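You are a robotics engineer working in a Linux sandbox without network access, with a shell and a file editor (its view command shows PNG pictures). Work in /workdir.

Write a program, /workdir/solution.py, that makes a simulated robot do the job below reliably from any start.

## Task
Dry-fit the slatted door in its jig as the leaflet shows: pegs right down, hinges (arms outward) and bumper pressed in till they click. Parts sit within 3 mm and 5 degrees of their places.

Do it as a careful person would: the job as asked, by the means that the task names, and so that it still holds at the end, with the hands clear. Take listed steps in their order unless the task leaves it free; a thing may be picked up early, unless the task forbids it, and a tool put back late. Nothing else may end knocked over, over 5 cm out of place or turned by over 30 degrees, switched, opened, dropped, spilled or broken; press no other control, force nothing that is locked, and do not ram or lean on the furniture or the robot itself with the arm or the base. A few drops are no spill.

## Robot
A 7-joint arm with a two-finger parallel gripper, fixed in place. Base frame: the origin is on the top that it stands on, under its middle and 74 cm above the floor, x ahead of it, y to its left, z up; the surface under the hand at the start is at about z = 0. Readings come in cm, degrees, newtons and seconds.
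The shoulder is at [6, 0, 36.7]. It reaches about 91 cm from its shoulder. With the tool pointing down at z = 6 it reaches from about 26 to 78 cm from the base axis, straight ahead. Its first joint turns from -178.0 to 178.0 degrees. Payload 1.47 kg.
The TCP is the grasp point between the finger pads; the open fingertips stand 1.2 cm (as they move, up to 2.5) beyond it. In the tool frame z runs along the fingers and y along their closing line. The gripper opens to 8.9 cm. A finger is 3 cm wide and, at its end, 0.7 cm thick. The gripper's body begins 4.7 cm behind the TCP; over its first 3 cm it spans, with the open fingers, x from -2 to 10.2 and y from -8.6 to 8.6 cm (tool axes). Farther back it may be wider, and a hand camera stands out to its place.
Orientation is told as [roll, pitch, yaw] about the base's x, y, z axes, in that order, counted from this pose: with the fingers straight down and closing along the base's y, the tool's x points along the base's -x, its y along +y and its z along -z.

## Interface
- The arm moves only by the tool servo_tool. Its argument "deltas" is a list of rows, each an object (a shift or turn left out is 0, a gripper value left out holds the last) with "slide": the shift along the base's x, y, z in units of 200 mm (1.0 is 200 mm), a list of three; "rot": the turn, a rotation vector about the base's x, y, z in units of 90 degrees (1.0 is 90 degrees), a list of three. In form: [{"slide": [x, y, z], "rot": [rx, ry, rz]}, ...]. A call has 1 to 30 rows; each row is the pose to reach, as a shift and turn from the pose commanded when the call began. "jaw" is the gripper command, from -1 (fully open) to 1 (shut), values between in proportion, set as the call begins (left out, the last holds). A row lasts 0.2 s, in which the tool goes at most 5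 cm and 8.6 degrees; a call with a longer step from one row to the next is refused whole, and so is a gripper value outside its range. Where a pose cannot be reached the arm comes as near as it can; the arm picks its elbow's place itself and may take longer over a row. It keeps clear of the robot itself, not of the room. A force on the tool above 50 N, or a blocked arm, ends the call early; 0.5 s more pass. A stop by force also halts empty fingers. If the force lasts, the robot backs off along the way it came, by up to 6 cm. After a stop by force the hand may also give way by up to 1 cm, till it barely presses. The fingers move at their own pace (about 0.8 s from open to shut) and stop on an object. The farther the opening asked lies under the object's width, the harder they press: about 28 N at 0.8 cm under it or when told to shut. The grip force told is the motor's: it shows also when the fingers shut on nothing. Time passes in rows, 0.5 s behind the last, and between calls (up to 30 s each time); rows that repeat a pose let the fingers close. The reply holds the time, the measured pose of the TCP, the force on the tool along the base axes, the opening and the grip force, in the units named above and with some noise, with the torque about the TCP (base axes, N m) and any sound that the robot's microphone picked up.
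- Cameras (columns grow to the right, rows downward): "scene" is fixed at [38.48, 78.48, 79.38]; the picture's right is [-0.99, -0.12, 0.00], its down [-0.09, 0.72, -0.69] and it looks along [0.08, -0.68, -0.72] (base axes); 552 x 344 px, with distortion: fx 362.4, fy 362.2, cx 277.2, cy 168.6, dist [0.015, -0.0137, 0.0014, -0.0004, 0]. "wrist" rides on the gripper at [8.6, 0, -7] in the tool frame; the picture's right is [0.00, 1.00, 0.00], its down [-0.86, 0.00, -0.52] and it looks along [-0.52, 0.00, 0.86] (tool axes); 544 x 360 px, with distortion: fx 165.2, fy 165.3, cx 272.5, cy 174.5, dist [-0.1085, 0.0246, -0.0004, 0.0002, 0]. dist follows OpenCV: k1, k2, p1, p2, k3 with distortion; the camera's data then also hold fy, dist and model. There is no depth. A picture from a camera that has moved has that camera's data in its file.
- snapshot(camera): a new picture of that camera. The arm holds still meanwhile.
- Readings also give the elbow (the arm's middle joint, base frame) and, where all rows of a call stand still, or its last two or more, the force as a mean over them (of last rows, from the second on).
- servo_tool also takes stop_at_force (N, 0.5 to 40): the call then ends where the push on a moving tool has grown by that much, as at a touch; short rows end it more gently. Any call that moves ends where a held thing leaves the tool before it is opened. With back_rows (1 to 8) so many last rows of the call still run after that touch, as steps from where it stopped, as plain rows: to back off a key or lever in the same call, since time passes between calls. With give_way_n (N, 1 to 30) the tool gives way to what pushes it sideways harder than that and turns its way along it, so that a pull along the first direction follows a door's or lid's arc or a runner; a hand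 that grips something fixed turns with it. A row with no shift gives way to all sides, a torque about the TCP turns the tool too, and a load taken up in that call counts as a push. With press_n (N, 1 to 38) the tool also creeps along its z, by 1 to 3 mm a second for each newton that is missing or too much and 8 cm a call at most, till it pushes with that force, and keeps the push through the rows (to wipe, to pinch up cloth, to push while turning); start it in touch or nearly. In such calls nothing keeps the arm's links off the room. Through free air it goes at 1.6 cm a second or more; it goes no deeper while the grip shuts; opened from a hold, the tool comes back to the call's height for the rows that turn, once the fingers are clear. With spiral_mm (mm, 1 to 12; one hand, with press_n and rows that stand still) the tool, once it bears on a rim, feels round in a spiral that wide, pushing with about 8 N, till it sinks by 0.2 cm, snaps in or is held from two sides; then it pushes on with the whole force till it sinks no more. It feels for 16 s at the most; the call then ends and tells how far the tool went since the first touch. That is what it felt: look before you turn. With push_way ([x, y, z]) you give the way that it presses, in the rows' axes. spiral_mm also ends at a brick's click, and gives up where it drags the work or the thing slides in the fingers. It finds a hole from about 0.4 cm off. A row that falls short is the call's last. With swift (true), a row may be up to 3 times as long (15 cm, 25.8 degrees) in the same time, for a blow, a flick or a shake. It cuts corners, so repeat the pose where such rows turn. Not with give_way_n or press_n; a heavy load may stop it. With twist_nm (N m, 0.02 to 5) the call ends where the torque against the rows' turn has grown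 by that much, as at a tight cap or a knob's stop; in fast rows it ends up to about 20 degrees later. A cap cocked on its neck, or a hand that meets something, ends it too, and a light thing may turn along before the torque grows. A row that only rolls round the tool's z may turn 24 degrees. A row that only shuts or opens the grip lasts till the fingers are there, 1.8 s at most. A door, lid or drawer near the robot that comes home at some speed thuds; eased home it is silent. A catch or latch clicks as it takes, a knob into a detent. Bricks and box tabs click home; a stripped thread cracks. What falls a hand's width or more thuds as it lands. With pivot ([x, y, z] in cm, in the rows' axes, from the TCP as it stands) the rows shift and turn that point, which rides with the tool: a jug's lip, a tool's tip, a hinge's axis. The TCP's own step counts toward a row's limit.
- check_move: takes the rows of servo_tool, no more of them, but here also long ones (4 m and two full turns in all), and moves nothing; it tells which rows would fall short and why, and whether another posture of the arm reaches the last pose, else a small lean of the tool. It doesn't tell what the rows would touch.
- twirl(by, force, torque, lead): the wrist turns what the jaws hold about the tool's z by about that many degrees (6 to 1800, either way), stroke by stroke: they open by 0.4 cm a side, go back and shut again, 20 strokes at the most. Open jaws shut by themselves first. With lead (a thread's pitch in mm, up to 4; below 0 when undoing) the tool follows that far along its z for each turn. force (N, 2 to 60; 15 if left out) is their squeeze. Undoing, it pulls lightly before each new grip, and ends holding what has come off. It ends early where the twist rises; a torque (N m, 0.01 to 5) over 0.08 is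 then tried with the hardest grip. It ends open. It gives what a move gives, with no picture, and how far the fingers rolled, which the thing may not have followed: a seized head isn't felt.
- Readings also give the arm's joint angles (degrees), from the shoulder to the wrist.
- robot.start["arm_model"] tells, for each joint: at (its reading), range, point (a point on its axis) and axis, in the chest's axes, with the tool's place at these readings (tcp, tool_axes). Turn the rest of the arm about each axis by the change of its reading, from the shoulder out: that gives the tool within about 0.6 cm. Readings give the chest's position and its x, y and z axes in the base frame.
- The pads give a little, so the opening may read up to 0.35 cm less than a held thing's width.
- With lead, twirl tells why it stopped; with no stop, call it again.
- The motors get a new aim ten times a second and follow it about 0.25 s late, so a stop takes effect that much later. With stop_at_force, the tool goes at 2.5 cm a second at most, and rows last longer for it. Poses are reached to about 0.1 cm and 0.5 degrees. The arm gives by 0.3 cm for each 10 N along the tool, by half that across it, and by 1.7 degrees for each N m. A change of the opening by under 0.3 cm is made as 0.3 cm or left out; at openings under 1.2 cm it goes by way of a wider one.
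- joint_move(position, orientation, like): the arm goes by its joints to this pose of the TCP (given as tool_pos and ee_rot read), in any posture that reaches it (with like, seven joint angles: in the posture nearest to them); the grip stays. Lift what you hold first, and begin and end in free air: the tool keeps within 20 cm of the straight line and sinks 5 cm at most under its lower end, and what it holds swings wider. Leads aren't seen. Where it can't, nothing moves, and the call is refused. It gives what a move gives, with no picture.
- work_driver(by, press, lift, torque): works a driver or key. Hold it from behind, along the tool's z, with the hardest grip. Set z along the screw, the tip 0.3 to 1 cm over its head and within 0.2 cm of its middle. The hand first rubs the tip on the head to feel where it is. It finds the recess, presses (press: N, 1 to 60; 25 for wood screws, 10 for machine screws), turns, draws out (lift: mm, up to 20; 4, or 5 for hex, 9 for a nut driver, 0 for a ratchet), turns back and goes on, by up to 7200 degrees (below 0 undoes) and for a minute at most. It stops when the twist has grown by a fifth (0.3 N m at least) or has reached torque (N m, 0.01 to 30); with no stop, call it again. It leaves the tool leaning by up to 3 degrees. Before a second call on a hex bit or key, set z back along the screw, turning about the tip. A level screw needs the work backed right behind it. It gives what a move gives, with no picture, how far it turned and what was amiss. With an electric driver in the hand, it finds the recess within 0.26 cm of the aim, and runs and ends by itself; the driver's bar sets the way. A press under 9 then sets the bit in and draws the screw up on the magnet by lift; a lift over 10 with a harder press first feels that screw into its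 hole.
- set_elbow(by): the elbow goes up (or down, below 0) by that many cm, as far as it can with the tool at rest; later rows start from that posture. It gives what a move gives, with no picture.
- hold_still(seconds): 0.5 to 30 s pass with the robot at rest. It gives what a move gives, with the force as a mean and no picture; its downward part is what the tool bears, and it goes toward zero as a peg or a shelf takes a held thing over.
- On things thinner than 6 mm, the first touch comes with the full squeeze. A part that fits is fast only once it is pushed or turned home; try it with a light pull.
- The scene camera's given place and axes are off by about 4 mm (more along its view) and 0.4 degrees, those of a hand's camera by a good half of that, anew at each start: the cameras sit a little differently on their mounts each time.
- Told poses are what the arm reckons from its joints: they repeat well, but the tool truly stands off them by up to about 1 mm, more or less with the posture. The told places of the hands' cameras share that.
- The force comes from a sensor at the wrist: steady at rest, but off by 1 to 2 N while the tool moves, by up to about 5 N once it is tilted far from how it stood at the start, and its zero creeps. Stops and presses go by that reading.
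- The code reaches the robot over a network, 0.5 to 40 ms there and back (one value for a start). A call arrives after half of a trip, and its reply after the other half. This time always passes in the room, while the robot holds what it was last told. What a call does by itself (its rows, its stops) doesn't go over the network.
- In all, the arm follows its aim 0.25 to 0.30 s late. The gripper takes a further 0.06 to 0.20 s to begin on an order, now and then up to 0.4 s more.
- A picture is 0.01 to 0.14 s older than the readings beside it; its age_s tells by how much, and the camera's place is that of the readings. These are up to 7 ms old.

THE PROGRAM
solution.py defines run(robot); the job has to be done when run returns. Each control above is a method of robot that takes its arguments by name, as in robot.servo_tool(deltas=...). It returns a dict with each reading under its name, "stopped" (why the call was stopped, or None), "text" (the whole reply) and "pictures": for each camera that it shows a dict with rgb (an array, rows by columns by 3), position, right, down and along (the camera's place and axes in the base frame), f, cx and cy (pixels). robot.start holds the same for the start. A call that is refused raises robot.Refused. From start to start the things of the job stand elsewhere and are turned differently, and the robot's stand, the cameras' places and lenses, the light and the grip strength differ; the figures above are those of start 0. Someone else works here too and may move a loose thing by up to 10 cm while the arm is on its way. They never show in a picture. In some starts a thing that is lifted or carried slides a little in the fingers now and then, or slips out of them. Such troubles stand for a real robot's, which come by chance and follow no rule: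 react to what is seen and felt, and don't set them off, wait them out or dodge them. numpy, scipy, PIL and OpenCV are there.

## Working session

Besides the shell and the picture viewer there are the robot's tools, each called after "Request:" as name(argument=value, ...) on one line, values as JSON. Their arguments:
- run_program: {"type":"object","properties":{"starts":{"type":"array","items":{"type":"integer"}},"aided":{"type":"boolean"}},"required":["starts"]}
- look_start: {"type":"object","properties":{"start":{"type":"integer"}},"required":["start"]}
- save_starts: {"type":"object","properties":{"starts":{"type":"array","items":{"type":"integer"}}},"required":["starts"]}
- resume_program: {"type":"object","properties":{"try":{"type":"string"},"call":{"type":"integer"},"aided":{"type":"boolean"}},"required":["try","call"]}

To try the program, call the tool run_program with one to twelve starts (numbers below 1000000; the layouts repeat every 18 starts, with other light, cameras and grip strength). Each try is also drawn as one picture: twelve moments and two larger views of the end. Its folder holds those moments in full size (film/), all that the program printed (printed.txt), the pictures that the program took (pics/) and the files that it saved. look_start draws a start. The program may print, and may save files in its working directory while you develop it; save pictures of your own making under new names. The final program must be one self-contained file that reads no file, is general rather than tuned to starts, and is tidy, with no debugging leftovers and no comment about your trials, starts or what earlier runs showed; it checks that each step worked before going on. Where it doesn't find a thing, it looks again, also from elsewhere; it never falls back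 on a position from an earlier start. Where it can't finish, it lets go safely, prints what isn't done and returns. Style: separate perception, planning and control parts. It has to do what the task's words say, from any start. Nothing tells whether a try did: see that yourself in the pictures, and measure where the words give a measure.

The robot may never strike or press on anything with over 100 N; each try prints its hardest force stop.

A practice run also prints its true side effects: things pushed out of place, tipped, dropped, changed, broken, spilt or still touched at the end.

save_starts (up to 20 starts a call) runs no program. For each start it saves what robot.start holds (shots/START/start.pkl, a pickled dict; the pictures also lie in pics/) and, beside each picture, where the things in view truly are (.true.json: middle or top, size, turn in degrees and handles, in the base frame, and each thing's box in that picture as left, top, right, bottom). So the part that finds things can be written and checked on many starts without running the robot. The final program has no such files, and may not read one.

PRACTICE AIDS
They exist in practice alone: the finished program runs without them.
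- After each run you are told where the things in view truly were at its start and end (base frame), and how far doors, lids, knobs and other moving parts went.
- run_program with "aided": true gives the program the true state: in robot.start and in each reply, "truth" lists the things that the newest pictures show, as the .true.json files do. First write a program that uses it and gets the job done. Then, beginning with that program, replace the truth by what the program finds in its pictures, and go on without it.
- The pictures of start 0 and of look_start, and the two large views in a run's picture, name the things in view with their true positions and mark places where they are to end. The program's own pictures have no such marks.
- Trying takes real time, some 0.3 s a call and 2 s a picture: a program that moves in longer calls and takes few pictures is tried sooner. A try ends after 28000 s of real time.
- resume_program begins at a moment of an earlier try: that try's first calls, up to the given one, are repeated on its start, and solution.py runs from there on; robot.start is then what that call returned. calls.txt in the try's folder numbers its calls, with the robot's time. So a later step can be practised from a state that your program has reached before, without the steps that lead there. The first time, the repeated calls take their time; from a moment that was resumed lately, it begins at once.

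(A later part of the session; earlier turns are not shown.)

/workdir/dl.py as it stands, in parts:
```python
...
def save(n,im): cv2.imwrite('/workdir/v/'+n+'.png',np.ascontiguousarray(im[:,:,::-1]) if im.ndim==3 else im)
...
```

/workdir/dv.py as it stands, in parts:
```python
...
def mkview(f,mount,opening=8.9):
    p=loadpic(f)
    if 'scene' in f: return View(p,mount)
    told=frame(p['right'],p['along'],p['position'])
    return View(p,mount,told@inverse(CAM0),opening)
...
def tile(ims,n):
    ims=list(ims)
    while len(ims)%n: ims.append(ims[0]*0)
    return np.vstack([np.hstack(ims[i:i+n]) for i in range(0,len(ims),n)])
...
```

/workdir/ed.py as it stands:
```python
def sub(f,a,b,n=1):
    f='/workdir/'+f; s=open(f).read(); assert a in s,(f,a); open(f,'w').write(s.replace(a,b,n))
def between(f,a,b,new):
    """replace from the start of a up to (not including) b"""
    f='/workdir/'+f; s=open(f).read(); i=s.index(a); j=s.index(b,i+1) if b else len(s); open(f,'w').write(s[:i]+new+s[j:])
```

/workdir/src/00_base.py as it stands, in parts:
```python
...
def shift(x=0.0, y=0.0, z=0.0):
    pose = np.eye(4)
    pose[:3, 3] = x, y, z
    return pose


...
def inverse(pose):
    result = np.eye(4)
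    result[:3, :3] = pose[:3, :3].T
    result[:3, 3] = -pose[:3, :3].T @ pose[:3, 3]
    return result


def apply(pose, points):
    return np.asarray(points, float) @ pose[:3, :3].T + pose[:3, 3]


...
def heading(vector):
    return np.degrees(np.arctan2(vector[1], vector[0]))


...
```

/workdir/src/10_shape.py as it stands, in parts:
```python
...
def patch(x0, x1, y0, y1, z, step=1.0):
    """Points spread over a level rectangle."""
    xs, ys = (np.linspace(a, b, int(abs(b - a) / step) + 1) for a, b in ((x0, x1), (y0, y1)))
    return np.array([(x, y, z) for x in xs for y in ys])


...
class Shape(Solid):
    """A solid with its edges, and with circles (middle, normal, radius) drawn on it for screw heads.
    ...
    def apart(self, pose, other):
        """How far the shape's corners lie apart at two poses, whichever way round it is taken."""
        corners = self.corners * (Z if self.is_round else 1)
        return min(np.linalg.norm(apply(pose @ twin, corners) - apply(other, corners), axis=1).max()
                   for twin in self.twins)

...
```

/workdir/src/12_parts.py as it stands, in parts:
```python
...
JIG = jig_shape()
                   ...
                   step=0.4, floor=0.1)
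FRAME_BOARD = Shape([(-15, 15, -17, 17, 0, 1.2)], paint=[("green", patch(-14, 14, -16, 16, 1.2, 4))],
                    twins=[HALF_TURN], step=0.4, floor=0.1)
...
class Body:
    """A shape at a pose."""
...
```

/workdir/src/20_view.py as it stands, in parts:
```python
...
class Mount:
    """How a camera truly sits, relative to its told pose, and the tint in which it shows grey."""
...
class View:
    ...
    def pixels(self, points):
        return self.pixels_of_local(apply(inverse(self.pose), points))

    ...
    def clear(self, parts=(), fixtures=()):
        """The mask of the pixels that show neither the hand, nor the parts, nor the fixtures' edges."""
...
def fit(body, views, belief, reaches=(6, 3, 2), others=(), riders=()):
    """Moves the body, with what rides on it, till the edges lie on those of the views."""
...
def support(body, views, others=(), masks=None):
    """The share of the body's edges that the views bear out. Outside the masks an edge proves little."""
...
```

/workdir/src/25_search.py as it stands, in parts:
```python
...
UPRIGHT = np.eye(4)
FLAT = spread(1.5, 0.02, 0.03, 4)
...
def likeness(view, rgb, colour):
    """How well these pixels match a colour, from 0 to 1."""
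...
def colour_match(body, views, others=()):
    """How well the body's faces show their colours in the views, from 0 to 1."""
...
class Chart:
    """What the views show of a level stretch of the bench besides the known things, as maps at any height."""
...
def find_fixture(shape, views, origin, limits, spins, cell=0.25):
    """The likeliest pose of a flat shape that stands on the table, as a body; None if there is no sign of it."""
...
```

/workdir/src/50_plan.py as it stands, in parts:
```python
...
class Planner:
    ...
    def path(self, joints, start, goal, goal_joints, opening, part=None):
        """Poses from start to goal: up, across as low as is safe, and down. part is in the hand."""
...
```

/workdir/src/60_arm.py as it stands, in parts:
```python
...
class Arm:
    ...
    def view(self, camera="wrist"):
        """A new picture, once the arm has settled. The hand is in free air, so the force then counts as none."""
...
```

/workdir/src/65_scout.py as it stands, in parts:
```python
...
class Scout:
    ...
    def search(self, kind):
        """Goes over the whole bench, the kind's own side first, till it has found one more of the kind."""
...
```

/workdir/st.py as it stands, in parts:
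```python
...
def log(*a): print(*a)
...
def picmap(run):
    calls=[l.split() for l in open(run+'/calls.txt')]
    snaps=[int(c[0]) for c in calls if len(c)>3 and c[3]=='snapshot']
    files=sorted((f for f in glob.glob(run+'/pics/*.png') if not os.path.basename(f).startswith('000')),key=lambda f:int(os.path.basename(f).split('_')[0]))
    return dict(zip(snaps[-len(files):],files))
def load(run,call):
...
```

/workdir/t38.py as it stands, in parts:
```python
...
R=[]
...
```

```bash
cd /workdir; awk '$1>=453 && $1<=520' runs/035_start130/log.txt | cut -c1-250; echo ...; awk '$1>=1519 && $1<=1660' runs/035_start130/log.txt | cut -c1-250; grep -n "stock hinge " runs/035_start130/log.txt | cut -c1-230 | head -24
```

```text
453   home? slat 0.55 False [-0.08 0.04 -0.12 | -0.1 -1.5 -179.9] 0.35
453 DONE 12 slat 868.0
463 elbow [ 29.  36. -24.  96.  18.  51. 133.] [  9.  34.   0.  97.   0.  49. 144.] 57.39 58.1492825183926
465 review [0.61] [0.00 -0.05 0.00 | -0.0 0.0 0.0] 0.06
465 MOVE hinge 0.65 [30.89 -11.56 7.91 | 180.0 0.0 -89.7]
469 last look hinge 0.49 moved 0.02 0.2
472 gripped 1.63 of 1.60 [ 0.7  -0.65 -0.63] off 0.05 0.26
475 SETBACK the hinge slipped out
489 inspect hinge 0.23(-13.5,5.1,3.7 T112) 0.22(-13.3,4.4,4.6 T116) 0.22(-13.2,4.7,3.9 T84)
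489 inspect hinge 0.29(-15.3,6.4,2.0 T99) 0.23(-14.3,7.4,4.2 T95) 0.19(-15.0,11.0,3.6 T83)
508 stock hinge 0.40(19.4,-18.3,2.0 T88) 0.32(48.5,-21.4,2.0 T80) 0.27(51.9,-21.0,1.9 T79) 0.18(56.7,7.2,1.6 T82) 0.16(15.9,-15.7,2.2 T110) 0.11(41.3,-22.5,1.9 T97)
518 inspect hinge 0.48(19.4,-18.4,2.2 T88) 0.48(19.4,-18.4,2.1 T86) 0.25(19.5,-18.3,2.2 T82)
518 TURN hinge 2.41 [22.58 -18.35 3.82 | 155.6 30.0 -40.4] [-29.10 -0.60 7.08 | -179.9 -55.1 -105.1]
...
1519 inspect hinge 0.24(-60.1,11.5,1.8 T85) 0.24(-60.1,9.7,1.8 T85) 0.21(-59.2,9.4,2.0 T88)
1519 SETBACK no hinge is to be seen
1537 stock hinge 0.27(24.2,-23.1,1.8 T99) 0.26(19.8,-23.0,1.7 T102) 0.26(27.3,-23.8,2.1 T85) 0.19(47.6,-24.1,2.1 T81) 0.15(30.8,-22.3,2.1 T85) 0.12(39.2,-22.6,2.0 T105)
1546 inspect hinge 0.21(28.6,-23.7,1.6 T100) 0.19(25.4,-23.8,1.5 T97) 0.18(22.4,-23.7,1.8 T98)
1556 inspect hinge 0.21(21.4,-23.9,1.6 T99) 0.18(20.4,-22.9,1.9 T85) 0.17(20.0,-22.4,2.0 T102)
1565 inspect hinge 0.21(27.9,-23.9,2.0 T109) 0.21(25.0,-23.8,1.9 T107) 0.19(28.7,-23.8,1.7 T108)
1574 inspect hinge 0.23(50.2,-25.6,2.2 T105) 0.23(50.2,-25.5,2.2 T105) 0.17(51.6,-25.3,1.9 T100)
1583 stock hinge 0.22(9.7,-22.6,1.6 T82) 0.20(13.0,-22.9,1.9 T88) 0.18(-4.1,-23.7,2.1 T83) 0.17(5.2,-22.7,1.4 T84) 0.17(12.3,-19.6,2.2 T106)
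1592 inspect hinge 0.18(10.9,-19.9,2.3 T90) 0.16(13.5,-23.7,2.0 T79) 0.15(11.0,-24.8,2.2 T108)
1601 inspect hinge 0.24(16.1,-23.8,1.8 T100) 0.23(12.6,-23.8,2.3 T108) 0.18(16.8,-24.5,1.9 T79)
1610 inspect hinge 0.22(-7.0,-23.7,1.5 T93) 0.19(-3.9,-23.8,1.8 T96) 0.18(-0.2,-24.9,1.8 T104)
1619 inspect hinge 0.20(8.1,-24.6,1.9 T87) 0.20(7.4,-23.9,1.9 T102) 0.19(1.2,-24.6,2.0 T82)
1631 stock hinge 0.24(-15.9,7.5,2.6 T84) 0.21(-59.9,5.5,2.0 T83) 0.18(-16.0,9.9,2.4 T87) 0.14(-59.9,2.2,2.1 T97) 0.11(-15.2,-1.4,2.3 T85) 0.10(-57.6,-2.2,2.2 T82)
1641 inspect hinge 0.44(-15.0,7.4,3.7 T114) 0.29(-14.7,6.5,3.2 T94) 0.22(-13.9,5.2,3.9 T100)
1641 TURN hinge 2.76 [-18.04 9.57 4.07 | -179.7 -58.7 -33.5] [-24.60 -0.56 7.44 | 179.9 55.1 74.9]
1647 last look hinge 0.50 moved 0.06 2.6
1650 gripped 1.40 of 1.24 [ 0.07  1.52 -2.7 ] off 0.06 0.25
1653 no swing [-11.42112882  27.44191843   0.         110.88315588  98.12310178  33.20749043  53.46799524] None
1654 no swing [-11.42117886  27.44203726   0.         110.88298112  98.12264513  33.20762514  53.46845697] None
1658 in hand 0.59 [-0.01 -0.01 -0.02 | 0.0 -0.2 -0.0] drift 0.02 0.01 jig 0.32
1660   lowered True [0.08 0.09 -0.04 | 0.1 0.1 -0.2] [-0.1  1.4 -2.5] [0.05, -0.34, -0.13]
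5:44 stock hinge stile 0.76(-27.9,-0.5,2.1 T0) 0.00(-19.9,-0.5,2.1 T1) 0.00(-27.9,-4.7,2.1 T0) 0.00(-27.9,3.6,2.1 T1) 0.00(-19.9,3.6,2.1 T1) 0.00(-19.9,-4.7,2.2 T1)
9:44 stock hinge 0.41(19.4,-18.3,2.1 T87) 0.39(48.6,-21.6,1.9 T80) 0.31(52.0,-21.3,2.0 T82) 0.14(23.4,-18.2,2.1 T108) 0.13(18.0,-15.8,3.1 T96) 0.09(40.9,-22.3,2.0 T108)
173:508 stock hinge 0.40(19.4,-18.3,2.0 T88) 0.32(48.5,-21.4,2.0 T80) 0.27(51.9,-21.0,1.9 T79) 0.18(56.7,7.2,1.6 T82) 0.16(15.9,-15.7,2.2 T110) 0.11(41.3,-22.5,1.9 T97)
194:600 stock hinge 0.40(48.4,-21.3,2.1 T81) 0.33(51.0,-21.3,2.1 T76) 0.20(56.6,7.1,1.7 T80) 0.12(14.9,-16.9,1.6 T92) 0.09(17.4,-15.0,1.8 T99) 0.08(40.9,-22.0,2.0 T84)
199:647 stock hinge 0.26(3.5,18.7,4.2 T85) 0.22(-14.3,2.7,3.6 T86) 0.17(-6.4,-20.9,1.7 T82) 0.16(-2.9,-17.8,4.4 T101) 0.12(2.2,15.6,5.6 T96) 0.08(6.1,15.6,5.9 T87)
205:700 stock hinge 0.27(-58.0,17.2,1.9 T79) 0.23(-57.8,9.1,2.1 T75) 0.22(-59.8,5.2,1.9 T79) 0.20(-16.0,4.6,2.1 T86) 0.17(-59.9,11.7,2.0 T78) 0.16(-15.3,-19.2,1.5 T113)
211:752 stock hinge 0.15(22.9,-23.4,2.0 T99) 0.13(14.9,-16.9,1.5 T93) 0.13(37.7,-16.6,1.9 T83) 0.11(32.6,-23.8,2.0 T85) 0.09(16.4,-14.1,3.2 T108)
216:799 stock hinge 0.24(9.3,-22.3,1.9 T79) 0.18(13.1,-23.6,2.5 T78) 0.18(5.1,-22.7,1.5 T82) 0.14(-4.4,-24.0,2.0 T97) 0.09(-14.2,-11.1,4.3 T97)
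221:847 stock hinge 0.23(-59.6,12.7,1.9 T83) 0.23(-59.9,5.3,1.9 T79) 0.21(-57.9,8.9,2.1 T76) 0.21(-15.4,7.9,2.2 T84) 0.20(-15.8,4.6,2.1 T88) 0.19(-16.3,11.1,2.2 T78)
227:903 stock hinge 0.37(48.5,-21.3,2.0 T79) 0.33(50.9,-21.2,2.1 T74) 0.28(55.6,7.3,2.2 T76) 0.09(40.8,-21.4,2.0 T83) 0.09(17.5,-15.0,1.8 T101) 0.09(15.0,-15.6,4.0 T108)
233:950 stock hinge 0.42(7.6,16.9,5.7 T79) 0.35(3.9,18.6,3.9 T89) 0.25(12.2,18.5,4.1 T85) 0.15(-9.3,-22.9,1.9 T80) 0.14(-9.2,-19.2,2.3 T103) 0.08(14.0,-11.1,4.0 T99)
238:1001 stock hinge 0.23(-60.0,5.2,1.6 T78) 0.21(-15.4,10.3,2.1 T83) 0.14(-59.1,8.6,2.0 T107) 0.14(-17.0,14.5,2.4 T99) 0.13(-14.9,2.1,2.8 T80)
244:1054 stock hinge 0.18(22.9,-23.3,2.0 T100) 0.11(14.8,-16.8,2.1 T111) 0.11(37.6,-16.6,1.8 T99) 0.10(39.6,-19.8,2.0 T79) 0.09(15.9,-13.9,2.0 T97) 0.09(18.3,-15.3,3.2 T88)
250:1102 stock hinge 0.21(13.2,18.0,3.7 T83) 0.19(13.2,15.3,5.6 T113) 0.18(-13.7,16.3,3.2 T123) 0.14(-9.9,14.9,6.0 T104) 0.14(3.4,6.3,5.8 T100) 0.09(13.3,9.4,4.4 T105)
255:1152 stock hinge 0.28(-58.0,-20.1,1.9 T106) 0.23(-15.8,6.1,1.8 T89) 0.21(-57.9,10.9,1.8 T79) 0.21(-59.9,6.0,1.8 T111) 0.19(-16.2,9.0,2.2 T108) 0.15(-15.1,-2.0,2.2 T91)
261:1220 stock hinge 0.18(13.7,16.9,4.0 T87) 0.15(30.1,-23.5,1.9 T104) 0.14(47.0,-22.0,2.2 T103) 0.11(39.4,-22.5,1.9 T111) 0.08(15.9,-14.3,2.1 T99)
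271:1238 stock hinge 0.25(48.2,-23.8,2.1 T105) 0.22(55.9,-12.5,2.0 T81) 0.18(43.9,-23.9,2.0 T99) 0.15(26.4,-22.2,2.3 T81) 0.13(18.9,-22.6,2.0 T76) 0.13(22.5,-22.9,2.1 T108)
276:1284 stock hinge 0.23(3.6,18.7,4.2 T84) 0.18(-6.3,-21.0,1.7 T82) 0.15(-4.4,-18.1,4.1 T107) 0.13(2.1,-18.5,4.0 T107) 0.12(2.2,15.7,5.9 T100) 0.09(6.1,15.5,5.9 T86)
281:1333 stock hinge 0.25(-59.6,1.9,1.9 T84) 0.24(-57.5,9.4,1.8 T77) 0.23(-59.8,6.8,1.9 T80) 0.20(-59.5,16.1,2.1 T85) 0.19(-59.4,-7.1,2.0 T79)
288:1388 stock hinge 0.18(14.0,16.6,4.1 T88) 0.16(31.9,-23.3,1.9 T102) 0.15(24.0,-23.2,2.0 T97) 0.14(49.7,13.5,2.1 T85) 0.14(47.0,-22.0,2.0 T102) 0.11(39.3,-22.5,2.0 T108)
293:1436 stock hinge 0.18(11.8,-23.7,1.8 T99) 0.18(-8.5,-20.6,1.9 T83) 0.15(-2.9,6.2,4.7 T98) 0.13(-5.4,-20.5,2.0 T84) 0.13(7.3,-18.9,4.6 T84) 0.08(14.0,-20.8,2.0 T99)
298:1485 stock hinge 0.28(-57.9,17.2,1.9 T78) 0.25(-57.7,9.1,2.1 T74) 0.24(-59.8,5.2,1.9 T80) 0.19(-58.8,13.2,2.0 T95) 0.14(-15.8,-18.7,2.0 T111)
304:1537 stock hinge 0.27(24.2,-23.1,1.8 T99) 0.26(19.8,-23.0,1.7 T102) 0.26(27.3,-23.8,2.1 T85) 0.19(47.6,-24.1,2.1 T81) 0.15(30.8,-22.3,2.1 T85) 0.12(39.2,-22.6,2.0 T105)
309:1583 stock hinge 0.22(9.7,-22.6,1.6 T82) 0.20(13.0,-22.9,1.9 T88) 0.18(-4.1,-23.7,2.1 T83) 0.17(5.2,-22.7,1.4 T84) 0.17(12.3,-19.6,2.2 T106)
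```

View /workdir/runs/035_start130/s0489_hinge.jpg

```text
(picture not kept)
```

```bash
cd /workdir; grep -h "jig \[" runs/035_start*/log.txt | cut -c1-220; cat > t39.py <<'EOF'
from st import *
import dl
run='runs/035_start130'; pm=picmap(run)
s=pickle.load(open(sorted(glob.glob(run+'/s0*.pkl'))[0],'rb'))
print(s['call'],[c for c in pm if c<50])
m=Mount(); m.pose,m.grey=s['mount'],s['grey']
ims=[]
xs=np.arange(-62,-10,.1); ys=np.arange(24,-26,-.1)
G=apply(s['jig'],np.stack(np.broadcast_arrays(xs,ys[:,None],1.2),-1))
for c in [c for c in pm if c<50][-5:-1]:
    v=mkview(pm[c],m)
    im=cv2.remap(v.rgb,v.pixels(G).astype(np.float32),None,cv2.INTER_CUBIC)
    for k,p in s['boards']:
        if not k:
            q=apply(inverse(s['jig'])@p,np.array([(-15,-17,0),(15,-17,0),(15,17,0),(-15,17,0)]))
            cv2.polylines(im,[np.c_[(q[:,0]+62)*10,(24-q[:,1])*10].astype(np.int32)],True,(255,0,0),1)
    ims.append(im)
save('o',tile(ims,2))
EOF
python3 t39.py
```

```text
43 jig [52.39 11.30 0.02 | -0.1 -0.0 135.0] mount [-0.04 0.15 0.42 | -0.3 -0.1 -0.2] ['[30.01 -0.02 -0.03 | -0.0 0.1 0.0]', '[-29.53 -0.45 -0.00 | 0.1 0.0 0.4]']
44 jig [52.35 11.27 0.02 | 0.1 0.0 135.0] mount [0.42 -0.19 -0.19 | -0.4 0.1 0.1] ['[30.04 -0.04 -0.04 | -0.1 -0.0 -0.1]', '[-37.39 -0.47 -0.05 | -0.1 -0.0 -0.2]']
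1220 jig [52.35 11.27 0.02 | 0.1 0.0 135.0] mount [0.42 -0.19 -0.19 | -0.4 0.1 0.1] ['[30.04 -0.03 -0.01 | -0.0 0.0 -0.0]', '[-32.07 -0.51 -0.03 | -0.0 0.0 0.1]']
45 jig [30.09 -23.95 0.01 | -0.1 0.1 89.9] mount [0.03 -0.08 -0.07 | 0.1 0.1 -0.0] ['[29.97 0.04 0.01 | -0.0 -0.0 0.1]', '[-37.98 2.18 -0.05 | 0.1 -0.1 -0.3]']
43 jig [48.79 7.80 0.01 | -0.0 -0.1 135.0] mount [0.12 0.01 -0.13 | 0.1 0.2 -0.5] ['[30.00 0.00 -0.07 | -0.1 0.1 -0.1]', '[-27.00 1.38 0.03 | 0.0 0.1 -3.0]']
43 jig [40.02 25.97 -0.00 | 0.2 0.1 89.6] mount [0.38 0.15 -0.50 | -0.1 -0.4 0.0] ['[30.00 0.27 0.02 | -0.2 -0.0 0.1]', '[-38.28 -0.81 -0.04 | -0.2 -0.1 2.0]']
44 jig [44.93 -18.88 0.02 | 0.1 0.0 90.2] mount [0.26 0.24 0.27 | -0.4 -0.0 0.1] ['[29.93 -0.07 -0.03 | -0.1 0.0 -0.1]', '[-29.67 1.22 -0.03 | -0.1 -0.0 0.2]']
48 [3, 7, 10, 13, 17, 20, 23, 26, 29, 32, 35, 38, 41, 44, 48]
```

View /workdir/v/o.png

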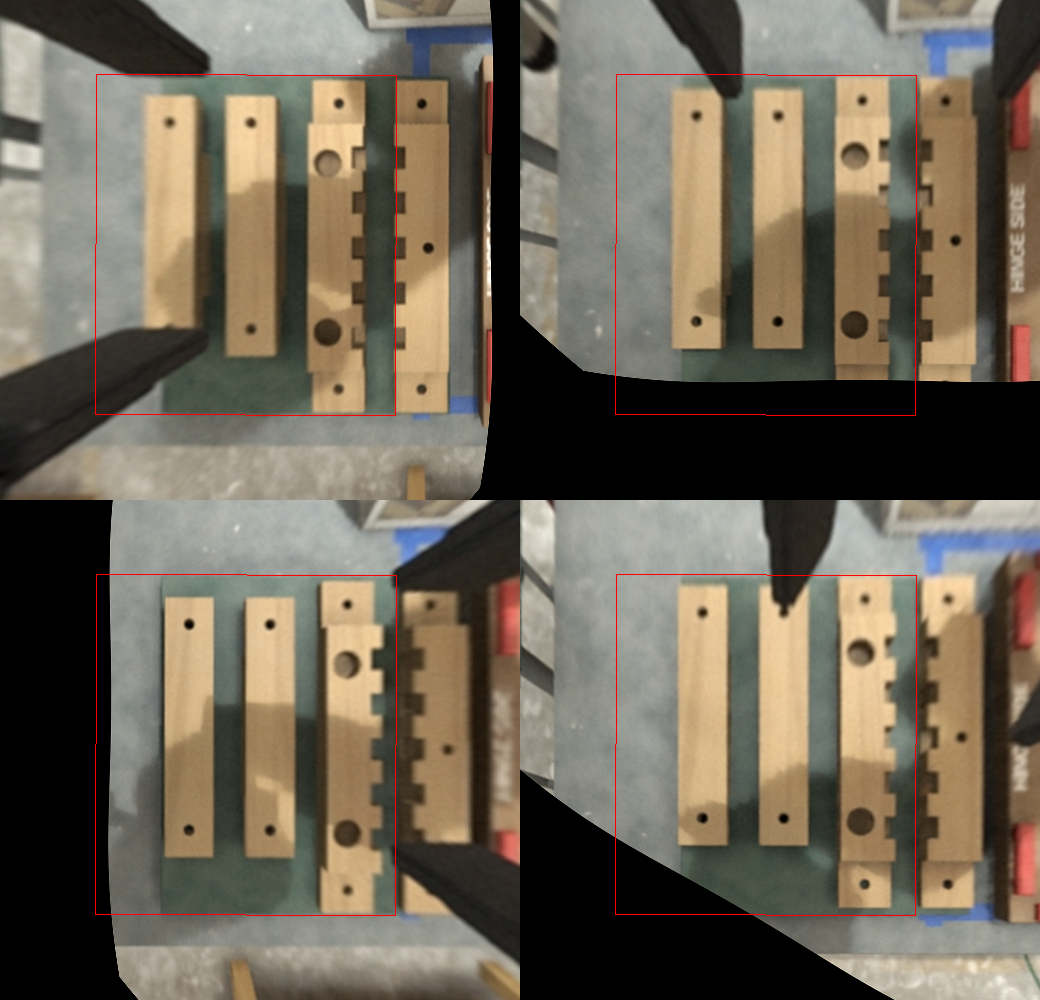

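```bash
cd /workdir; cat > t40.py <<'EOF'
from st import *
def off_wood(view):
    wood=(likeness(view, view.smooth, "oak") > 0.3).astype(np.uint8)
    return view.clear() * (cv2.dilate(wood, np.ones((7,7),np.uint8)) == 0)
def ff(shape, views, origin, limits, spins, masks, cell=0.25):
    chart = Chart(views, masks, origin, limits, cell, shape.radius)
    found = chart.search(shape, [UPRIGHT], spins, 4, lambda pose, other: shape.apart(pose, other) > 3 * cell)
    bodies = [Body(shape, pose) for _, pose in found]
    for body in bodies:
        fit(body, views, FLAT, (5, 3, 2))
    return [(s,support(body, views,(),masks) , colour_match(body, views),body) for (s,_),body in zip(found,bodies)]
ims=[]
for run in sorted(glob.glob('runs/03[35]_start*')):
    pm=picmap(run)
    s=pickle.load(open(sorted(glob.glob(run+'/s0*.pkl'))[0],'rb'))
    c0=int([l for l in open(run+'/log.txt') if ' jig [' in l][0].split()[0])
    m=Mount(); m.pose,m.grey=s['mount'],s['grey']
    V=[mkview(pm[c],m) for c in [c for c in pm if c<=c0][-4:]]
    masks=[off_wood(v) for v in V]
    r=ff(FRAME_BOARD,V,s['jig'],(-43,-21,-11,11),np.arange(-12,13,2),masks)
    print(run[5:],' '.join('%.2f/%.2f/%.2f(%.1f,%.1f,%.0f)'%(a,b,c,*(inverse(s['jig'])@d.pose)[:2,3],heading((inverse(s['jig'])@d.pose)[:3,0])) for a,b,c,d in r))
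    ims.append(cv2.resize(V[1].rgb*(0.4+0.6*masks[1][...,None]),None,fx=.6,fy=.6).astype(np.uint8))
save('o',tile(ims,4))
EOF
python3 t40.py
```

```text
033_start1003 0.10/0.19/0.44(-29.9,-0.1,3) 0.10/0.16/0.43(-30.0,-0.5,1) 0.08/0.16/0.42(-30.0,-3.5,0) 0.08/0.15/0.40(-30.6,0.1,-2)
033_start1010 0.11/0.26/0.33(-29.6,-0.5,-0) 0.08/0.37/0.37(-37.4,-0.4,-0) 0.08/0.23/0.28(-30.6,-0.5,-1) 0.08/0.29/0.28(-30.8,-0.4,1)
033_start1012 0.10/0.19/0.33(-29.6,-0.5,0) 0.08/0.23/0.20(-31.1,-0.5,0) 0.07/0.25/0.27(-30.7,-0.5,0) 0.07/0.35/0.38(-37.5,-0.6,0)
033_start1013 0.10/0.28/0.28(-29.7,2.1,0) 0.09/0.25/0.29(-30.3,2.0,-1) 0.08/0.22/0.28(-30.1,2.2,1) 0.07/0.29/0.30(-37.9,2.1,-1)
033_start1021 0.10/0.20/0.41(-30.2,-0.2,3) 0.09/0.27/0.35(-29.7,-0.4,0) 0.08/0.21/0.40(-30.7,-0.2,3) 0.08/0.22/0.37(-38.7,-0.7,3)
033_start1024 0.09/0.25/0.34(-29.6,1.1,-1) 0.08/0.20/0.37(-30.6,1.1,-1) 0.08/0.21/0.32(-29.6,2.7,-0) 0.07/0.20/0.33(-30.7,2.2,4)
033_start1030 0.09/0.22/0.30(-29.8,-0.5,0) 0.08/0.28/0.16(-31.2,-0.6,0) 0.07/0.38/0.35(-37.5,-0.6,0) 0.06/0.22/0.31(-29.7,-0.5,0)
033_start113 0.11/0.33/0.30(-29.7,2.1,-0) 0.10/0.26/0.29(-29.9,2.1,-1) 0.08/0.27/0.30(-30.2,2.3,0) 0.08/0.25/0.25(-29.7,-3.7,-0)
033_start115 0.10/0.19/0.32(-30.2,1.6,-3) 0.08/0.19/0.32(-30.2,1.6,-3) 0.08/0.27/0.39(-38.6,2.0,-3) 0.07/0.21/0.32(-26.9,1.4,-3)
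033_start121 0.10/0.23/0.43(-30.0,-0.3,3) 0.09/0.26/0.37(-29.7,-3.7,-0) 0.09/0.24/0.38(-29.7,-0.6,0) 0.09/0.18/0.45(-30.4,-0.3,3)
035_start128 0.11/0.21/0.34(-29.9,-0.5,0) 0.08/0.35/0.39(-37.5,-0.6,0) 0.08/0.19/0.32(-30.2,-0.7,-1) 0.08/0.22/0.33(-29.5,-0.5,0)
035_start130 0.14/0.28/0.34(-29.7,-0.5,-0) 0.10/0.23/0.35(-29.9,-0.5,1) 0.09/0.23/0.35(-29.9,-0.5,-0) 0.08/0.19/0.30(-29.7,-3.6,-0)
035_start131 0.11/0.31/0.30(-29.7,2.1,-0) 0.10/0.26/0.32(-30.4,2.1,-1) 0.08/0.24/0.31(-30.2,2.3,1) 0.08/0.23/0.25(-29.7,-3.7,-0)
035_start133 0.08/0.20/0.30(-30.2,1.5,-3) 0.07/0.25/0.31(-27.1,1.4,-3) 0.07/0.33/0.35(-38.5,2.0,-3) 0.06/0.26/0.31(-27.0,1.4,-3)
035_start139 0.09/0.20/0.36(-29.9,-0.6,1) 0.09/0.19/0.38(-29.9,-0.6,2) 0.08/0.23/0.35(-38.7,-0.7,3) 0.08/0.20/0.37(-38.6,-0.8,2)
035_start142 0.13/0.30/0.35(-29.7,1.1,-0) 0.10/0.26/0.31(-29.7,2.8,-0) 0.10/0.25/0.32(-30.7,2.0,4) 0.10/0.26/0.36(-30.5,1.3,1)
```

View /workdir/v/o.png

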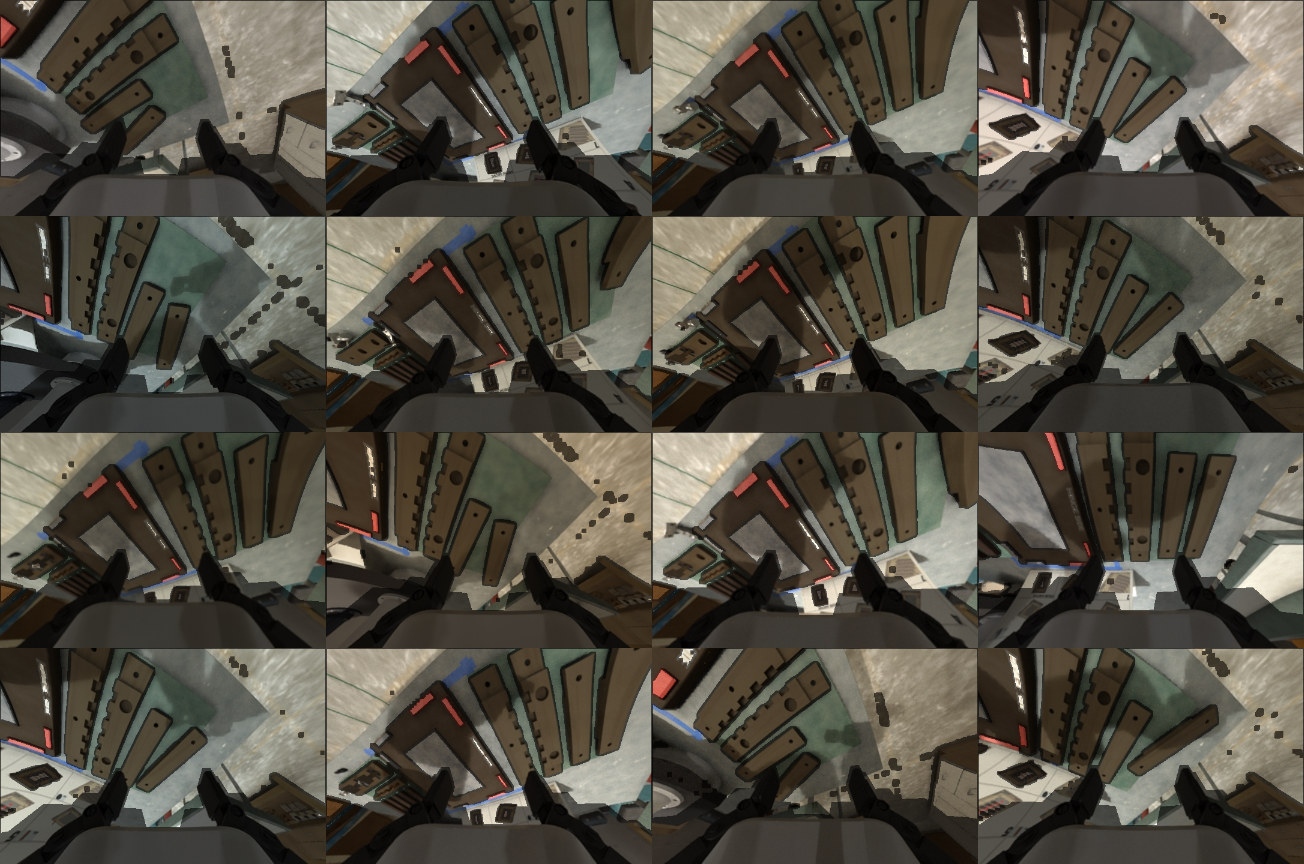

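```bash
cd /workdir; python3 - <<'EOF'
import json,glob,numpy as np
for s in range(18):
    T={}
    for f in glob.glob('shots/%d/pics/*.true.json'%s)+glob.glob('shots/%d/*.true.json'%s):
        d=json.load(open(f))
        for t in (d if isinstance(d,list) else d.get('things',[])): T.setdefault(t['name'],t)
    if 'door jig' not in T: print(s,list(T)); continue
    j=T['door jig']; a=np.radians(j['yaw']); R=np.array([[np.cos(a),np.sin(a)],[-np.sin(a),np.cos(a)]])
    out=[]
    for n,t in T.items():
        if 'board' in n or n=='hinge stile':
            out.append('%s %s %s %.0f'%(n,np.round(R@(np.array(t['centre'][:2])-j['centre'][:2]),1),t['size'] if 'board' in n else '',t['yaw']-j['yaw']))
    print(s,out)
EOF
python3 - <<'EOF'
import json,glob
for f in glob.glob('/workdir/runs/033_start1010/truth.json'):
    print(set(t['name'] for t in json.load(open(f))))
EOF
```

```text
0 ['hinge stile [-27.9  -0.5]  0']
1 ['hinge stile [-28.6   0.1]  0']
2 ['hinge stile [-27.9  -0.5]  0']
3 ['hinge stile [-28.8   0.9]  -1']
4 ['hinge stile [-27.9  -0.5]  0']
5 ['hinge stile [-28.4   2.1]  -1', 'slat parts board [30.  0.] [26.0, 32.0, 2.5] 0']
6 ['hinge stile [-27.9  -0.4]  0']
7 ['hinge stile [-29.    1.6]  -3']
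8 ['hinge stile [-28.4   0.9]  1']
9 ['hinge stile [-27.9  -0.4]  0']
10 ['hinge stile [-27.9  -0.5]  0']
11 ['hinge stile [-27.9  -0.5]  0']
12 ['hinge stile [-28.8   0.8]  2']
13 ['hinge stile [-28.8  -0.2]  3']
14 ['hinge stile [-28.6   0.4]  -2', 'slat parts board [30.1  0.1] [26.0, 32.0, 2.5] 0']
15 ['hinge stile [-29.1   0.2]  2']
16 ['hinge stile [-28.4   1. ]  -1']
17 ['hinge stile [-27.9  -0.5]  0', 'slat parts board [30.  -0.4] [26.0, 32.0, 2.5] 0']
{'corner peg', 'door jig', 'slat parts board', 'bumper stile', 'half-lap rail', 'hinge stile', 'push-in bumper', 'door leaflet', 'press-in hinge', 'frame parts board', 'walnut slat'}
```

```bash
cd /workdir; python3 - <<'EOF'
import json,glob,numpy as np
for f in sorted(glob.glob('/workdir/runs/033_start*/truth.json')):
    T={t['name']:t for t in json.load(open(f))}
    j=T['door jig']; a=np.radians(j['yaw']); R=np.array([[np.cos(a),np.sin(a)],[-np.sin(a),np.cos(a)]])
    print(f[-22:],['%s %s %s %.0f'%(n,np.round(R@(np.array(t['centre'][:2])-j['centre'][:2]),1),t['size'],t['yaw']-j['yaw']) for n,t in T.items() if n in('frame parts board','hinge stile')])
EOF
```

```text
3_start1003/truth.json ['hinge stile [-28.8  -0.2] [5.0, 32.0, 1.8] 3', 'frame parts board [-32.4  -0.3] [29.0, 34.0, 1.2] 3']
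3_start1010/truth.json ['hinge stile [-27.9  -0.5] [5.0, 32.0, 1.8] 0', 'frame parts board [-31.5  -0.6] [29.0, 34.0, 1.2] 0']
3_start1012/truth.json ['hinge stile [-27.9  -0.5] [5.0, 32.0, 1.8] 0', 'frame parts board [-31.5  -0.6] [29.0, 34.0, 1.2] 0']
3_start1013/truth.json ['hinge stile [-28.4   2.1] [5.0, 32.0, 1.8] -1', 'frame parts board [-32.    2.2] [29.0, 34.0, 1.2] -1']
3_start1021/truth.json ['hinge stile [-28.8  -0.2] [5.0, 32.0, 1.8] 3']
3_start1024/truth.json ['hinge stile [-28.4   1. ] [5.0, 32.0, 1.8] -1']
3_start1030/truth.json ['hinge stile [-27.9  -0.5] [5.0, 32.0, 1.8] 0', 'frame parts board [-31.5  -0.6] [29.0, 34.0, 1.2] 0']
33_start113/truth.json ['hinge stile [-28.4   2.1] [5.0, 32.0, 1.8] -1']
33_start115/truth.json ['hinge stile [-29.    1.6] [5.0, 32.0, 1.8] -3']
33_start121/truth.json ['hinge stile [-28.8  -0.2] [5.0, 32.0, 1.8] 3']
```

```bash
cd /workdir; python3 - <<'EOF'
from ed import *
sub('src/12_parts.py','Shape([(-15, 15, -17, 17, 0, 1.2)], paint=[("green", patch(-14, 14, -16, 16, 1.2, 4))],','Shape([(-14.5, 14.5, -17, 17, 0, 1.2)], paint=[("green", patch(-14, 14, -16, 16, 1.2, 4))],')
s=open('t40.py').read()
s=s.replace("def off_wood(view):","def off_wood(view,jig):").replace("view.clear() *","view.clear([jig],[jig]) *").replace("off_wood(v)","off_wood(v,Body(JIG,s['jig']))")
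open('t40.py','w').write(s)
EOF
python3 t40.py
```

```text
033_start1003 0.09/0.20/0.42(-38.3,-0.6,3) 0.09/0.20/0.42(-38.3,-0.6,3) 0.09/0.15/0.39(-29.6,-0.1,3) 0.09/0.17/0.37(-29.5,-0.4,1)
033_start1010 0.10/0.27/0.31(-29.1,-0.5,-0) 0.08/0.37/0.34(-36.9,-0.4,-0) 0.08/0.24/0.32(-30.1,-0.5,-0) 0.07/0.23/0.31(-29.3,-0.4,0)
033_start1012 0.09/0.18/0.33(-29.6,-0.5,0) 0.07/0.35/0.36(-37.0,-0.6,0) 0.07/0.19/0.34(-29.9,-0.5,0) 0.06/0.18/0.33(-29.6,-0.5,0)
033_start1013 0.09/0.22/0.28(-29.7,2.1,0) 0.08/0.20/0.27(-29.7,2.0,-1) 0.08/0.29/0.30(-37.4,2.1,-1) 0.07/0.29/0.30(-37.4,2.1,-1)
033_start1021 0.09/0.23/0.37(-38.2,-0.6,3) 0.08/0.23/0.37(-38.2,-0.6,3) 0.08/0.20/0.41(-30.1,-0.2,3) 0.08/0.22/0.30(-29.4,-0.4,1)
033_start1024 0.10/0.18/0.34(-29.7,1.1,-1) 0.08/0.16/0.31(-29.8,2.8,1) 0.08/0.21/0.35(-30.1,1.0,-1) 0.07/0.19/0.33(-29.9,-3.7,0)
033_start1030 0.08/0.21/0.29(-29.5,-0.6,0) 0.07/0.31/0.09(-31.6,-0.6,0) 0.06/0.37/0.32(-37.0,-0.6,0) 0.06/0.22/0.27(-29.2,-0.6,0)
033_start113 0.09/0.22/0.29(-29.6,2.2,-0) 0.08/0.24/0.30(-29.7,2.1,-1) 0.07/0.32/0.32(-37.4,2.2,-1) 0.07/0.19/0.25(-29.6,-3.7,0)
033_start115 0.09/0.16/0.27(-29.9,1.6,-3) 0.08/0.27/0.37(-38.1,2.0,-3) 0.06/0.20/0.21(-29.7,1.5,-3) 0.06/0.27/0.37(-38.1,2.0,-3)
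033_start121 0.09/0.21/0.41(-38.2,-0.7,3) 0.09/0.20/0.41(-38.3,-0.7,3) 0.08/0.16/0.43(-30.0,-0.3,3) 0.08/0.24/0.31(-29.2,-3.7,0)
035_start128 0.10/0.22/0.35(-29.7,-0.5,0) 0.08/0.35/0.37(-37.0,-0.6,0) 0.08/0.21/0.35(-29.7,-0.5,0) 0.07/0.18/0.33(-30.0,-0.7,-2)
035_start130 0.12/0.21/0.33(-29.4,-0.5,-0) 0.08/0.20/0.33(-29.5,-0.5,0) 0.08/0.20/0.33(-29.6,-0.5,-0) 0.07/0.24/0.39(-37.9,-0.5,-0)
035_start131 0.10/0.28/0.31(-29.3,2.1,-1) 0.08/0.20/0.30(-29.7,2.0,-1) 0.08/0.31/0.33(-37.5,2.2,-1) 0.07/0.26/0.31(-29.9,2.2,0)
035_start133 0.07/0.32/0.33(-38.0,2.0,-3) 0.06/0.15/0.30(-30.2,1.5,-3) 0.05/0.33/0.33(-38.0,2.0,-3) 0.05/0.20/0.09(-32.8,1.7,-3)
035_start139 0.09/0.23/0.37(-38.2,-0.7,3) 0.09/0.21/0.36(-38.1,-0.9,2) 0.08/0.19/0.29(-29.4,-0.6,1) 0.07/0.17/0.30(-29.5,-0.5,2)
035_start142 0.10/0.20/0.34(-29.5,1.1,-1) 0.08/0.22/0.31(-30.8,1.9,4) 0.08/0.17/0.30(-29.4,2.7,0) 0.08/0.21/0.30(-30.5,2.0,5)
```

```bash
cd /workdir; grep -n "def patch" -A6 src/*.py; python3 - <<'EOF'
from ed import *
sub('src/12_parts.py','patch(-14, 14, -16, 16, 1.2, 4))],','patch(-14, 14, -16.5, 16.5, 1.2, 1.5))],')
EOF
python3 t40.py
```

```text
src/10_shape.py:5:def patch(x0, x1, y0, y1, z, step=1.0):
src/10_shape.py-6-    """Points spread over a level rectangle."""
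src/10_shape.py-7-    xs, ys = (np.linspace(a, b, int(abs(b - a) / step) + 1) for a, b in ((x0, x1), (y0, y1)))
src/10_shape.py-8-    return np.array([(x, y, z) for x in xs for y in ys])
src/10_shape.py-9-
src/10_shape.py-10-
src/10_shape.py-11-def box_points(box, step):
033_start1003 0.08/0.16/0.35(-29.5,-0.4,1) 0.08/0.20/0.36(-38.3,-0.6,3) 0.08/0.20/0.36(-38.3,-0.6,3) 0.08/0.15/0.34(-29.6,-0.1,3)
033_start1010 0.08/0.27/0.27(-29.1,-0.5,-0) 0.07/0.37/0.32(-36.9,-0.4,-0) 0.07/0.32/0.26(-31.6,-0.4,-0) 0.06/0.32/0.26(-31.6,-0.5,-0)
033_start1012 0.09/0.23/0.23(-31.9,-0.5,0) 0.07/0.24/0.22(-31.6,-0.5,0) 0.07/0.22/0.23(-31.9,-0.5,0) 0.07/0.18/0.24(-29.6,-0.5,0)
033_start1013 0.08/0.25/0.22(-32.1,2.1,-0) 0.07/0.22/0.25(-29.7,2.1,0) 0.07/0.20/0.25(-29.7,2.0,-1) 0.07/0.29/0.28(-37.4,2.1,-1)
033_start1021 0.08/0.22/0.31(-29.4,-0.4,1) 0.08/0.23/0.32(-38.2,-0.6,3) 0.07/0.26/0.33(-38.0,-0.6,3) 0.07/0.35/0.33(-32.4,-0.3,3)
033_start1024 0.08/0.18/0.29(-29.7,1.1,-1) 0.07/0.16/0.27(-29.8,2.8,1) 0.07/0.21/0.28(-30.1,1.0,-1) 0.06/0.27/0.28(-32.1,1.1,-1)
033_start1030 0.09/0.31/0.21(-31.6,-0.6,0) 0.07/0.22/0.24(-29.3,-0.5,0) 0.06/0.30/0.21(-31.6,-0.6,-0) 0.06/0.32/0.21(-31.6,-0.6,0)
033_start113 0.08/0.27/0.23(-32.0,2.2,-1) 0.07/0.21/0.25(-29.5,2.1,-1) 0.07/0.24/0.25(-29.7,2.1,-1) 0.06/0.32/0.29(-37.4,2.2,-1)
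033_start115 0.07/0.19/0.23(-33.0,1.7,-3) 0.07/0.19/0.23(-33.0,1.7,-3) 0.07/0.23/0.23(-29.5,1.6,-3) 0.06/0.27/0.31(-38.1,2.0,-3)
033_start121 0.08/0.24/0.33(-29.2,-3.7,0) 0.08/0.18/0.34(-29.4,-0.5,2) 0.08/0.21/0.35(-38.2,-0.7,3) 0.07/0.20/0.34(-38.3,-0.7,3)
035_start128 0.09/0.21/0.26(-29.5,-0.5,0) 0.07/0.35/0.33(-37.0,-0.6,0) 0.06/0.26/0.26(-31.5,-0.5,0) 0.06/0.21/0.26(-29.7,-0.5,0)
035_start130 0.10/0.21/0.25(-29.4,-0.5,-0) 0.09/0.27/0.22(-31.7,-0.5,-0) 0.07/0.27/0.22(-31.7,-0.5,0) 0.07/0.25/0.22(-31.7,-0.5,-1)
035_start131 0.08/0.27/0.23(-32.0,2.1,-1) 0.08/0.28/0.23(-29.3,2.1,-1) 0.07/0.20/0.26(-29.7,2.0,-1) 0.07/0.31/0.29(-37.5,2.2,-1)
035_start133 0.07/0.20/0.21(-32.8,1.7,-3) 0.07/0.20/0.21(-32.8,1.7,-3) 0.06/0.32/0.29(-38.0,2.0,-3) 0.05/0.22/0.21(-29.6,1.5,-3)
035_start139 0.08/0.20/0.31(-38.1,-0.8,2) 0.07/0.23/0.31(-38.2,-0.7,3) 0.07/0.19/0.31(-29.4,-0.6,1) 0.07/0.19/0.31(-29.4,-0.6,1)
035_start142 0.09/0.29/0.24(-29.2,1.1,-0) 0.07/0.30/0.27(-32.0,1.1,-1) 0.07/0.26/0.23(-29.2,2.8,-0) 0.07/0.22/0.27(-30.7,2.0,6)
```

```bash
cd /workdir; cat > t41.py <<'EOF'
from st import *
def ff(shape, views, origin, limits, spins, others, cell=0.25):
    chart = Chart(views, [v.clear(others) for v in views], origin, limits, cell, shape.radius)
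    found = chart.search(shape, [UPRIGHT], spins, 8, lambda pose, other: shape.apart(pose, other) > 3 * cell)
    bodies = [Body(shape, pose) for _, pose in found]+[Body(shape,origin@shift(-32))]
    for body in bodies:
        fit(body, views, FLAT, (5, 3, 2), others)
    return sorted([(support(body, views,others) , colour_match(body, views,others),body) for body in bodies],key=lambda t:-t[0]*t[1])
for run in sorted(glob.glob('runs/03[35]_start*')):
    pm=picmap(run)
    c1=int(os.path.basename(sorted(glob.glob(run+'/s0*.pkl'))[0])[1:5])
    b,_,_=load(run[5:],c1)
    s=pickle.load(open(sorted(glob.glob(run+'/s0*.pkl'))[0],'rb'))
    c0=int([l for l in open(run+'/log.txt') if ' jig [' in l][0].split()[0])
    m=Mount(); m.pose,m.grey=s['mount'],s['grey']
    V=[mkview(pm[c],m) for c in [c for c in pm if c<=c0][-4:]]
    r=ff(FRAME_BOARD,V,s['jig'],(-43,-21,-11,11),np.arange(-12,13,2),[b.jig]+b.parts)
    print(run[5:],' '.join('%.2f/%.2f(%.1f,%.1f,%.0f)'%(b,c,*(inverse(s['jig'])@d.pose)[:2,3],heading((inverse(s['jig'])@d.pose)[:3,0])) for b,c,d in r[:6]))
EOF
python3 t41.py
```

```text
033_start1003 0.57/0.80(-32.5,-0.3,3) 0.51/0.80(-32.3,-0.3,3) 0.48/0.80(-32.3,-0.3,2) 0.36/0.79(-32.0,-0.4,1) 0.33/0.65(-37.8,-0.6,3) 0.28/0.72(-29.5,-0.4,1)
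033_start1010 0.66/0.65(-31.6,-0.5,-0) 0.66/0.65(-31.6,-0.5,-0) 0.64/0.65(-31.6,-0.4,-0) 0.65/0.64(-31.6,-0.4,-0) 0.44/0.56(-29.1,-0.5,-0) 0.40/0.57(-29.2,-0.4,0)
033_start1012 0.69/0.70(-31.6,-0.5,0) 0.69/0.70(-31.6,-0.5,0) 0.63/0.67(-31.7,-0.6,0) 0.61/0.67(-31.9,-0.5,0) 0.53/0.59(-29.0,-0.5,0) 0.51/0.60(-37.0,-0.6,0)
033_start1013 0.60/0.64(-32.2,2.1,-1) 0.57/0.66(-32.1,2.1,-1) 0.46/0.58(-29.7,2.1,0) 0.45/0.57(-29.8,2.0,-1) 0.42/0.56(-29.6,2.2,1) 0.36/0.52(-37.5,2.1,-1)
033_start1021 0.71/0.71(-32.4,-0.3,3) 0.69/0.71(-32.4,-0.3,3) 0.67/0.71(-32.6,-0.3,3) 0.40/0.65(-29.5,-0.2,3) 0.36/0.67(-30.0,-0.2,3) 0.38/0.59(-37.8,-0.6,3)
033_start1024 0.56/0.74(-32.2,1.1,-1) 0.54/0.72(-32.0,1.1,-1) 0.42/0.65(-32.1,2.7,-0) 0.43/0.58(-29.1,1.0,-1) 0.36/0.63(-37.5,1.1,-1) 0.31/0.67(-32.1,0.1,-0)
033_start1030 0.70/0.66(-31.6,-0.6,0) 0.70/0.66(-31.6,-0.5,0) 0.69/0.66(-31.6,-0.6,0) 0.66/0.65(-31.6,-0.6,-0) 0.51/0.58(-29.1,-0.5,0) 0.51/0.58(-29.1,-0.5,0)
033_start113 0.60/0.66(-32.2,2.2,-1) 0.60/0.66(-32.2,2.2,-1) 0.45/0.60(-29.6,2.1,-1) 0.46/0.58(-29.8,2.3,0) 0.48/0.55(-29.4,2.1,-1) 0.49/0.52(-32.2,-3.7,-0)
033_start115 0.50/0.73(-32.6,1.7,-3) 0.50/0.74(-32.6,1.7,-3) 0.43/0.67(-32.8,1.7,-2) 0.44/0.60(-38.1,2.0,-3) 0.41/0.54(-28.9,1.8,0) 0.39/0.56(-29.6,1.5,-3)
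033_start121 0.65/0.77(-32.4,-0.4,3) 0.65/0.77(-32.4,-0.4,3) 0.63/0.78(-32.6,-0.4,3) 0.37/0.71(-29.5,-0.3,3) 0.36/0.71(-29.4,-0.3,2) 0.32/0.70(-29.9,-0.3,3)
035_start128 0.54/0.60(-31.6,-0.5,0) 0.49/0.61(-31.7,-0.5,0) 0.47/0.61(-31.3,-0.5,1) 0.50/0.52(-37.0,-0.6,0) 0.36/0.54(-31.6,-3.7,0) 0.32/0.57(-29.5,-0.5,0)
035_start130 0.63/0.66(-31.5,-0.5,-0) 0.62/0.66(-31.5,-0.5,-0) 0.61/0.67(-31.6,-0.5,-0) 0.60/0.68(-31.7,-0.5,-0) 0.51/0.62(-29.2,-0.5,0) 0.51/0.62(-29.3,-0.5,0)
035_start131 0.61/0.70(-32.0,2.1,-1) 0.61/0.67(-32.2,2.1,-1) 0.51/0.57(-29.3,2.1,-1) 0.49/0.53(-32.2,-3.7,-0) 0.43/0.59(-29.8,2.3,1) 0.42/0.55(-37.5,2.2,-1)
035_start133 0.63/0.67(-32.7,1.7,-3) 0.63/0.66(-32.7,1.7,-3) 0.62/0.67(-32.7,1.7,-3) 0.46/0.66(-32.8,1.6,-4) 0.51/0.58(-38.1,2.0,-3) 0.44/0.54(-29.4,1.5,-3)
035_start139 0.65/0.72(-32.3,-0.4,3) 0.64/0.71(-32.4,-0.4,3) 0.35/0.68(-32.1,-0.3,2) 0.32/0.65(-29.7,-0.3,4) 0.33/0.64(-29.4,-0.6,1) 0.31/0.65(-29.4,-0.6,1)
035_start142 0.60/0.70(-32.0,1.1,-1) 0.58/0.68(-32.1,1.2,-1) 0.45/0.63(-32.0,2.8,-1) 0.45/0.54(-29.2,1.1,-0) 0.38/0.63(-29.9,1.1,1) 0.34/0.60(-30.7,1.9,6)
```

```bash
cd /workdir; cp -r src src_035; python3 - <<'EOF'
from ed import *
between('src/25_search.py','def find_fixture(','    return max(bodies, key=lambda body: support(body, views) * colour_match(body, views), default=None)\n','''def find_fixture(shape, views, origin, limits, spins, cell=0.25, others=()):
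    """The likeliest pose of a flat shape that stands on the table, as a body; None if there is no sign of it.
    The others may hide some of it."""
    chart = Chart(views, [view.clear(others) for view in views], origin, limits, cell, shape.radius)
    found = chart.search(shape, [UPRIGHT], spins, 4 + len(others), lambda a, b: shape.apart(a, b) > 3 * cell)
    bodies = [Body(shape, pose) for _, pose in found]
    for body in bodies:
        fit(body, views, FLAT, (5, 3, 2), others)
    return max(bodies, key=lambda body: support(body, views, others) * colour_match(body, views, others), default=None)
''')
EOF
cat ed.py; tail -16 src/25_search.py
```

```text
def sub(f,a,b,n=1):
    f='/workdir/'+f; s=open(f).read(); assert a in s,(f,a); open(f,'w').write(s.replace(a,b,n))
def between(f,a,b,new):
    """replace from the start of a up to (not including) b"""
    f='/workdir/'+f; s=open(f).read(); i=s.index(a); j=s.index(b,i+1) if b else len(s); open(f,'w').write(s[:i]+new+s[j:])
                best.append((score, pose))
        return best


def find_fixture(shape, views, origin, limits, spins, cell=0.25, others=()):
    """The likeliest pose of a flat shape that stands on the table, as a body; None if there is no sign of it.
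    The others may hide some of it."""
    chart = Chart(views, [view.clear(others) for view in views], origin, limits, cell, shape.radius)
    found = chart.search(shape, [UPRIGHT], spins, 4 + len(others), lambda a, b: shape.apart(a, b) > 3 * cell)
    bodies = [Body(shape, pose) for _, pose in found]
    for body in bodies:
        fit(body, views, FLAT, (5, 3, 2), others)
    return max(bodies, key=lambda body: support(body, views, others) * colour_match(body, views, others), default=None)
    return max(bodies, key=lambda body: support(body, views) * colour_match(body, views), default=None)
```

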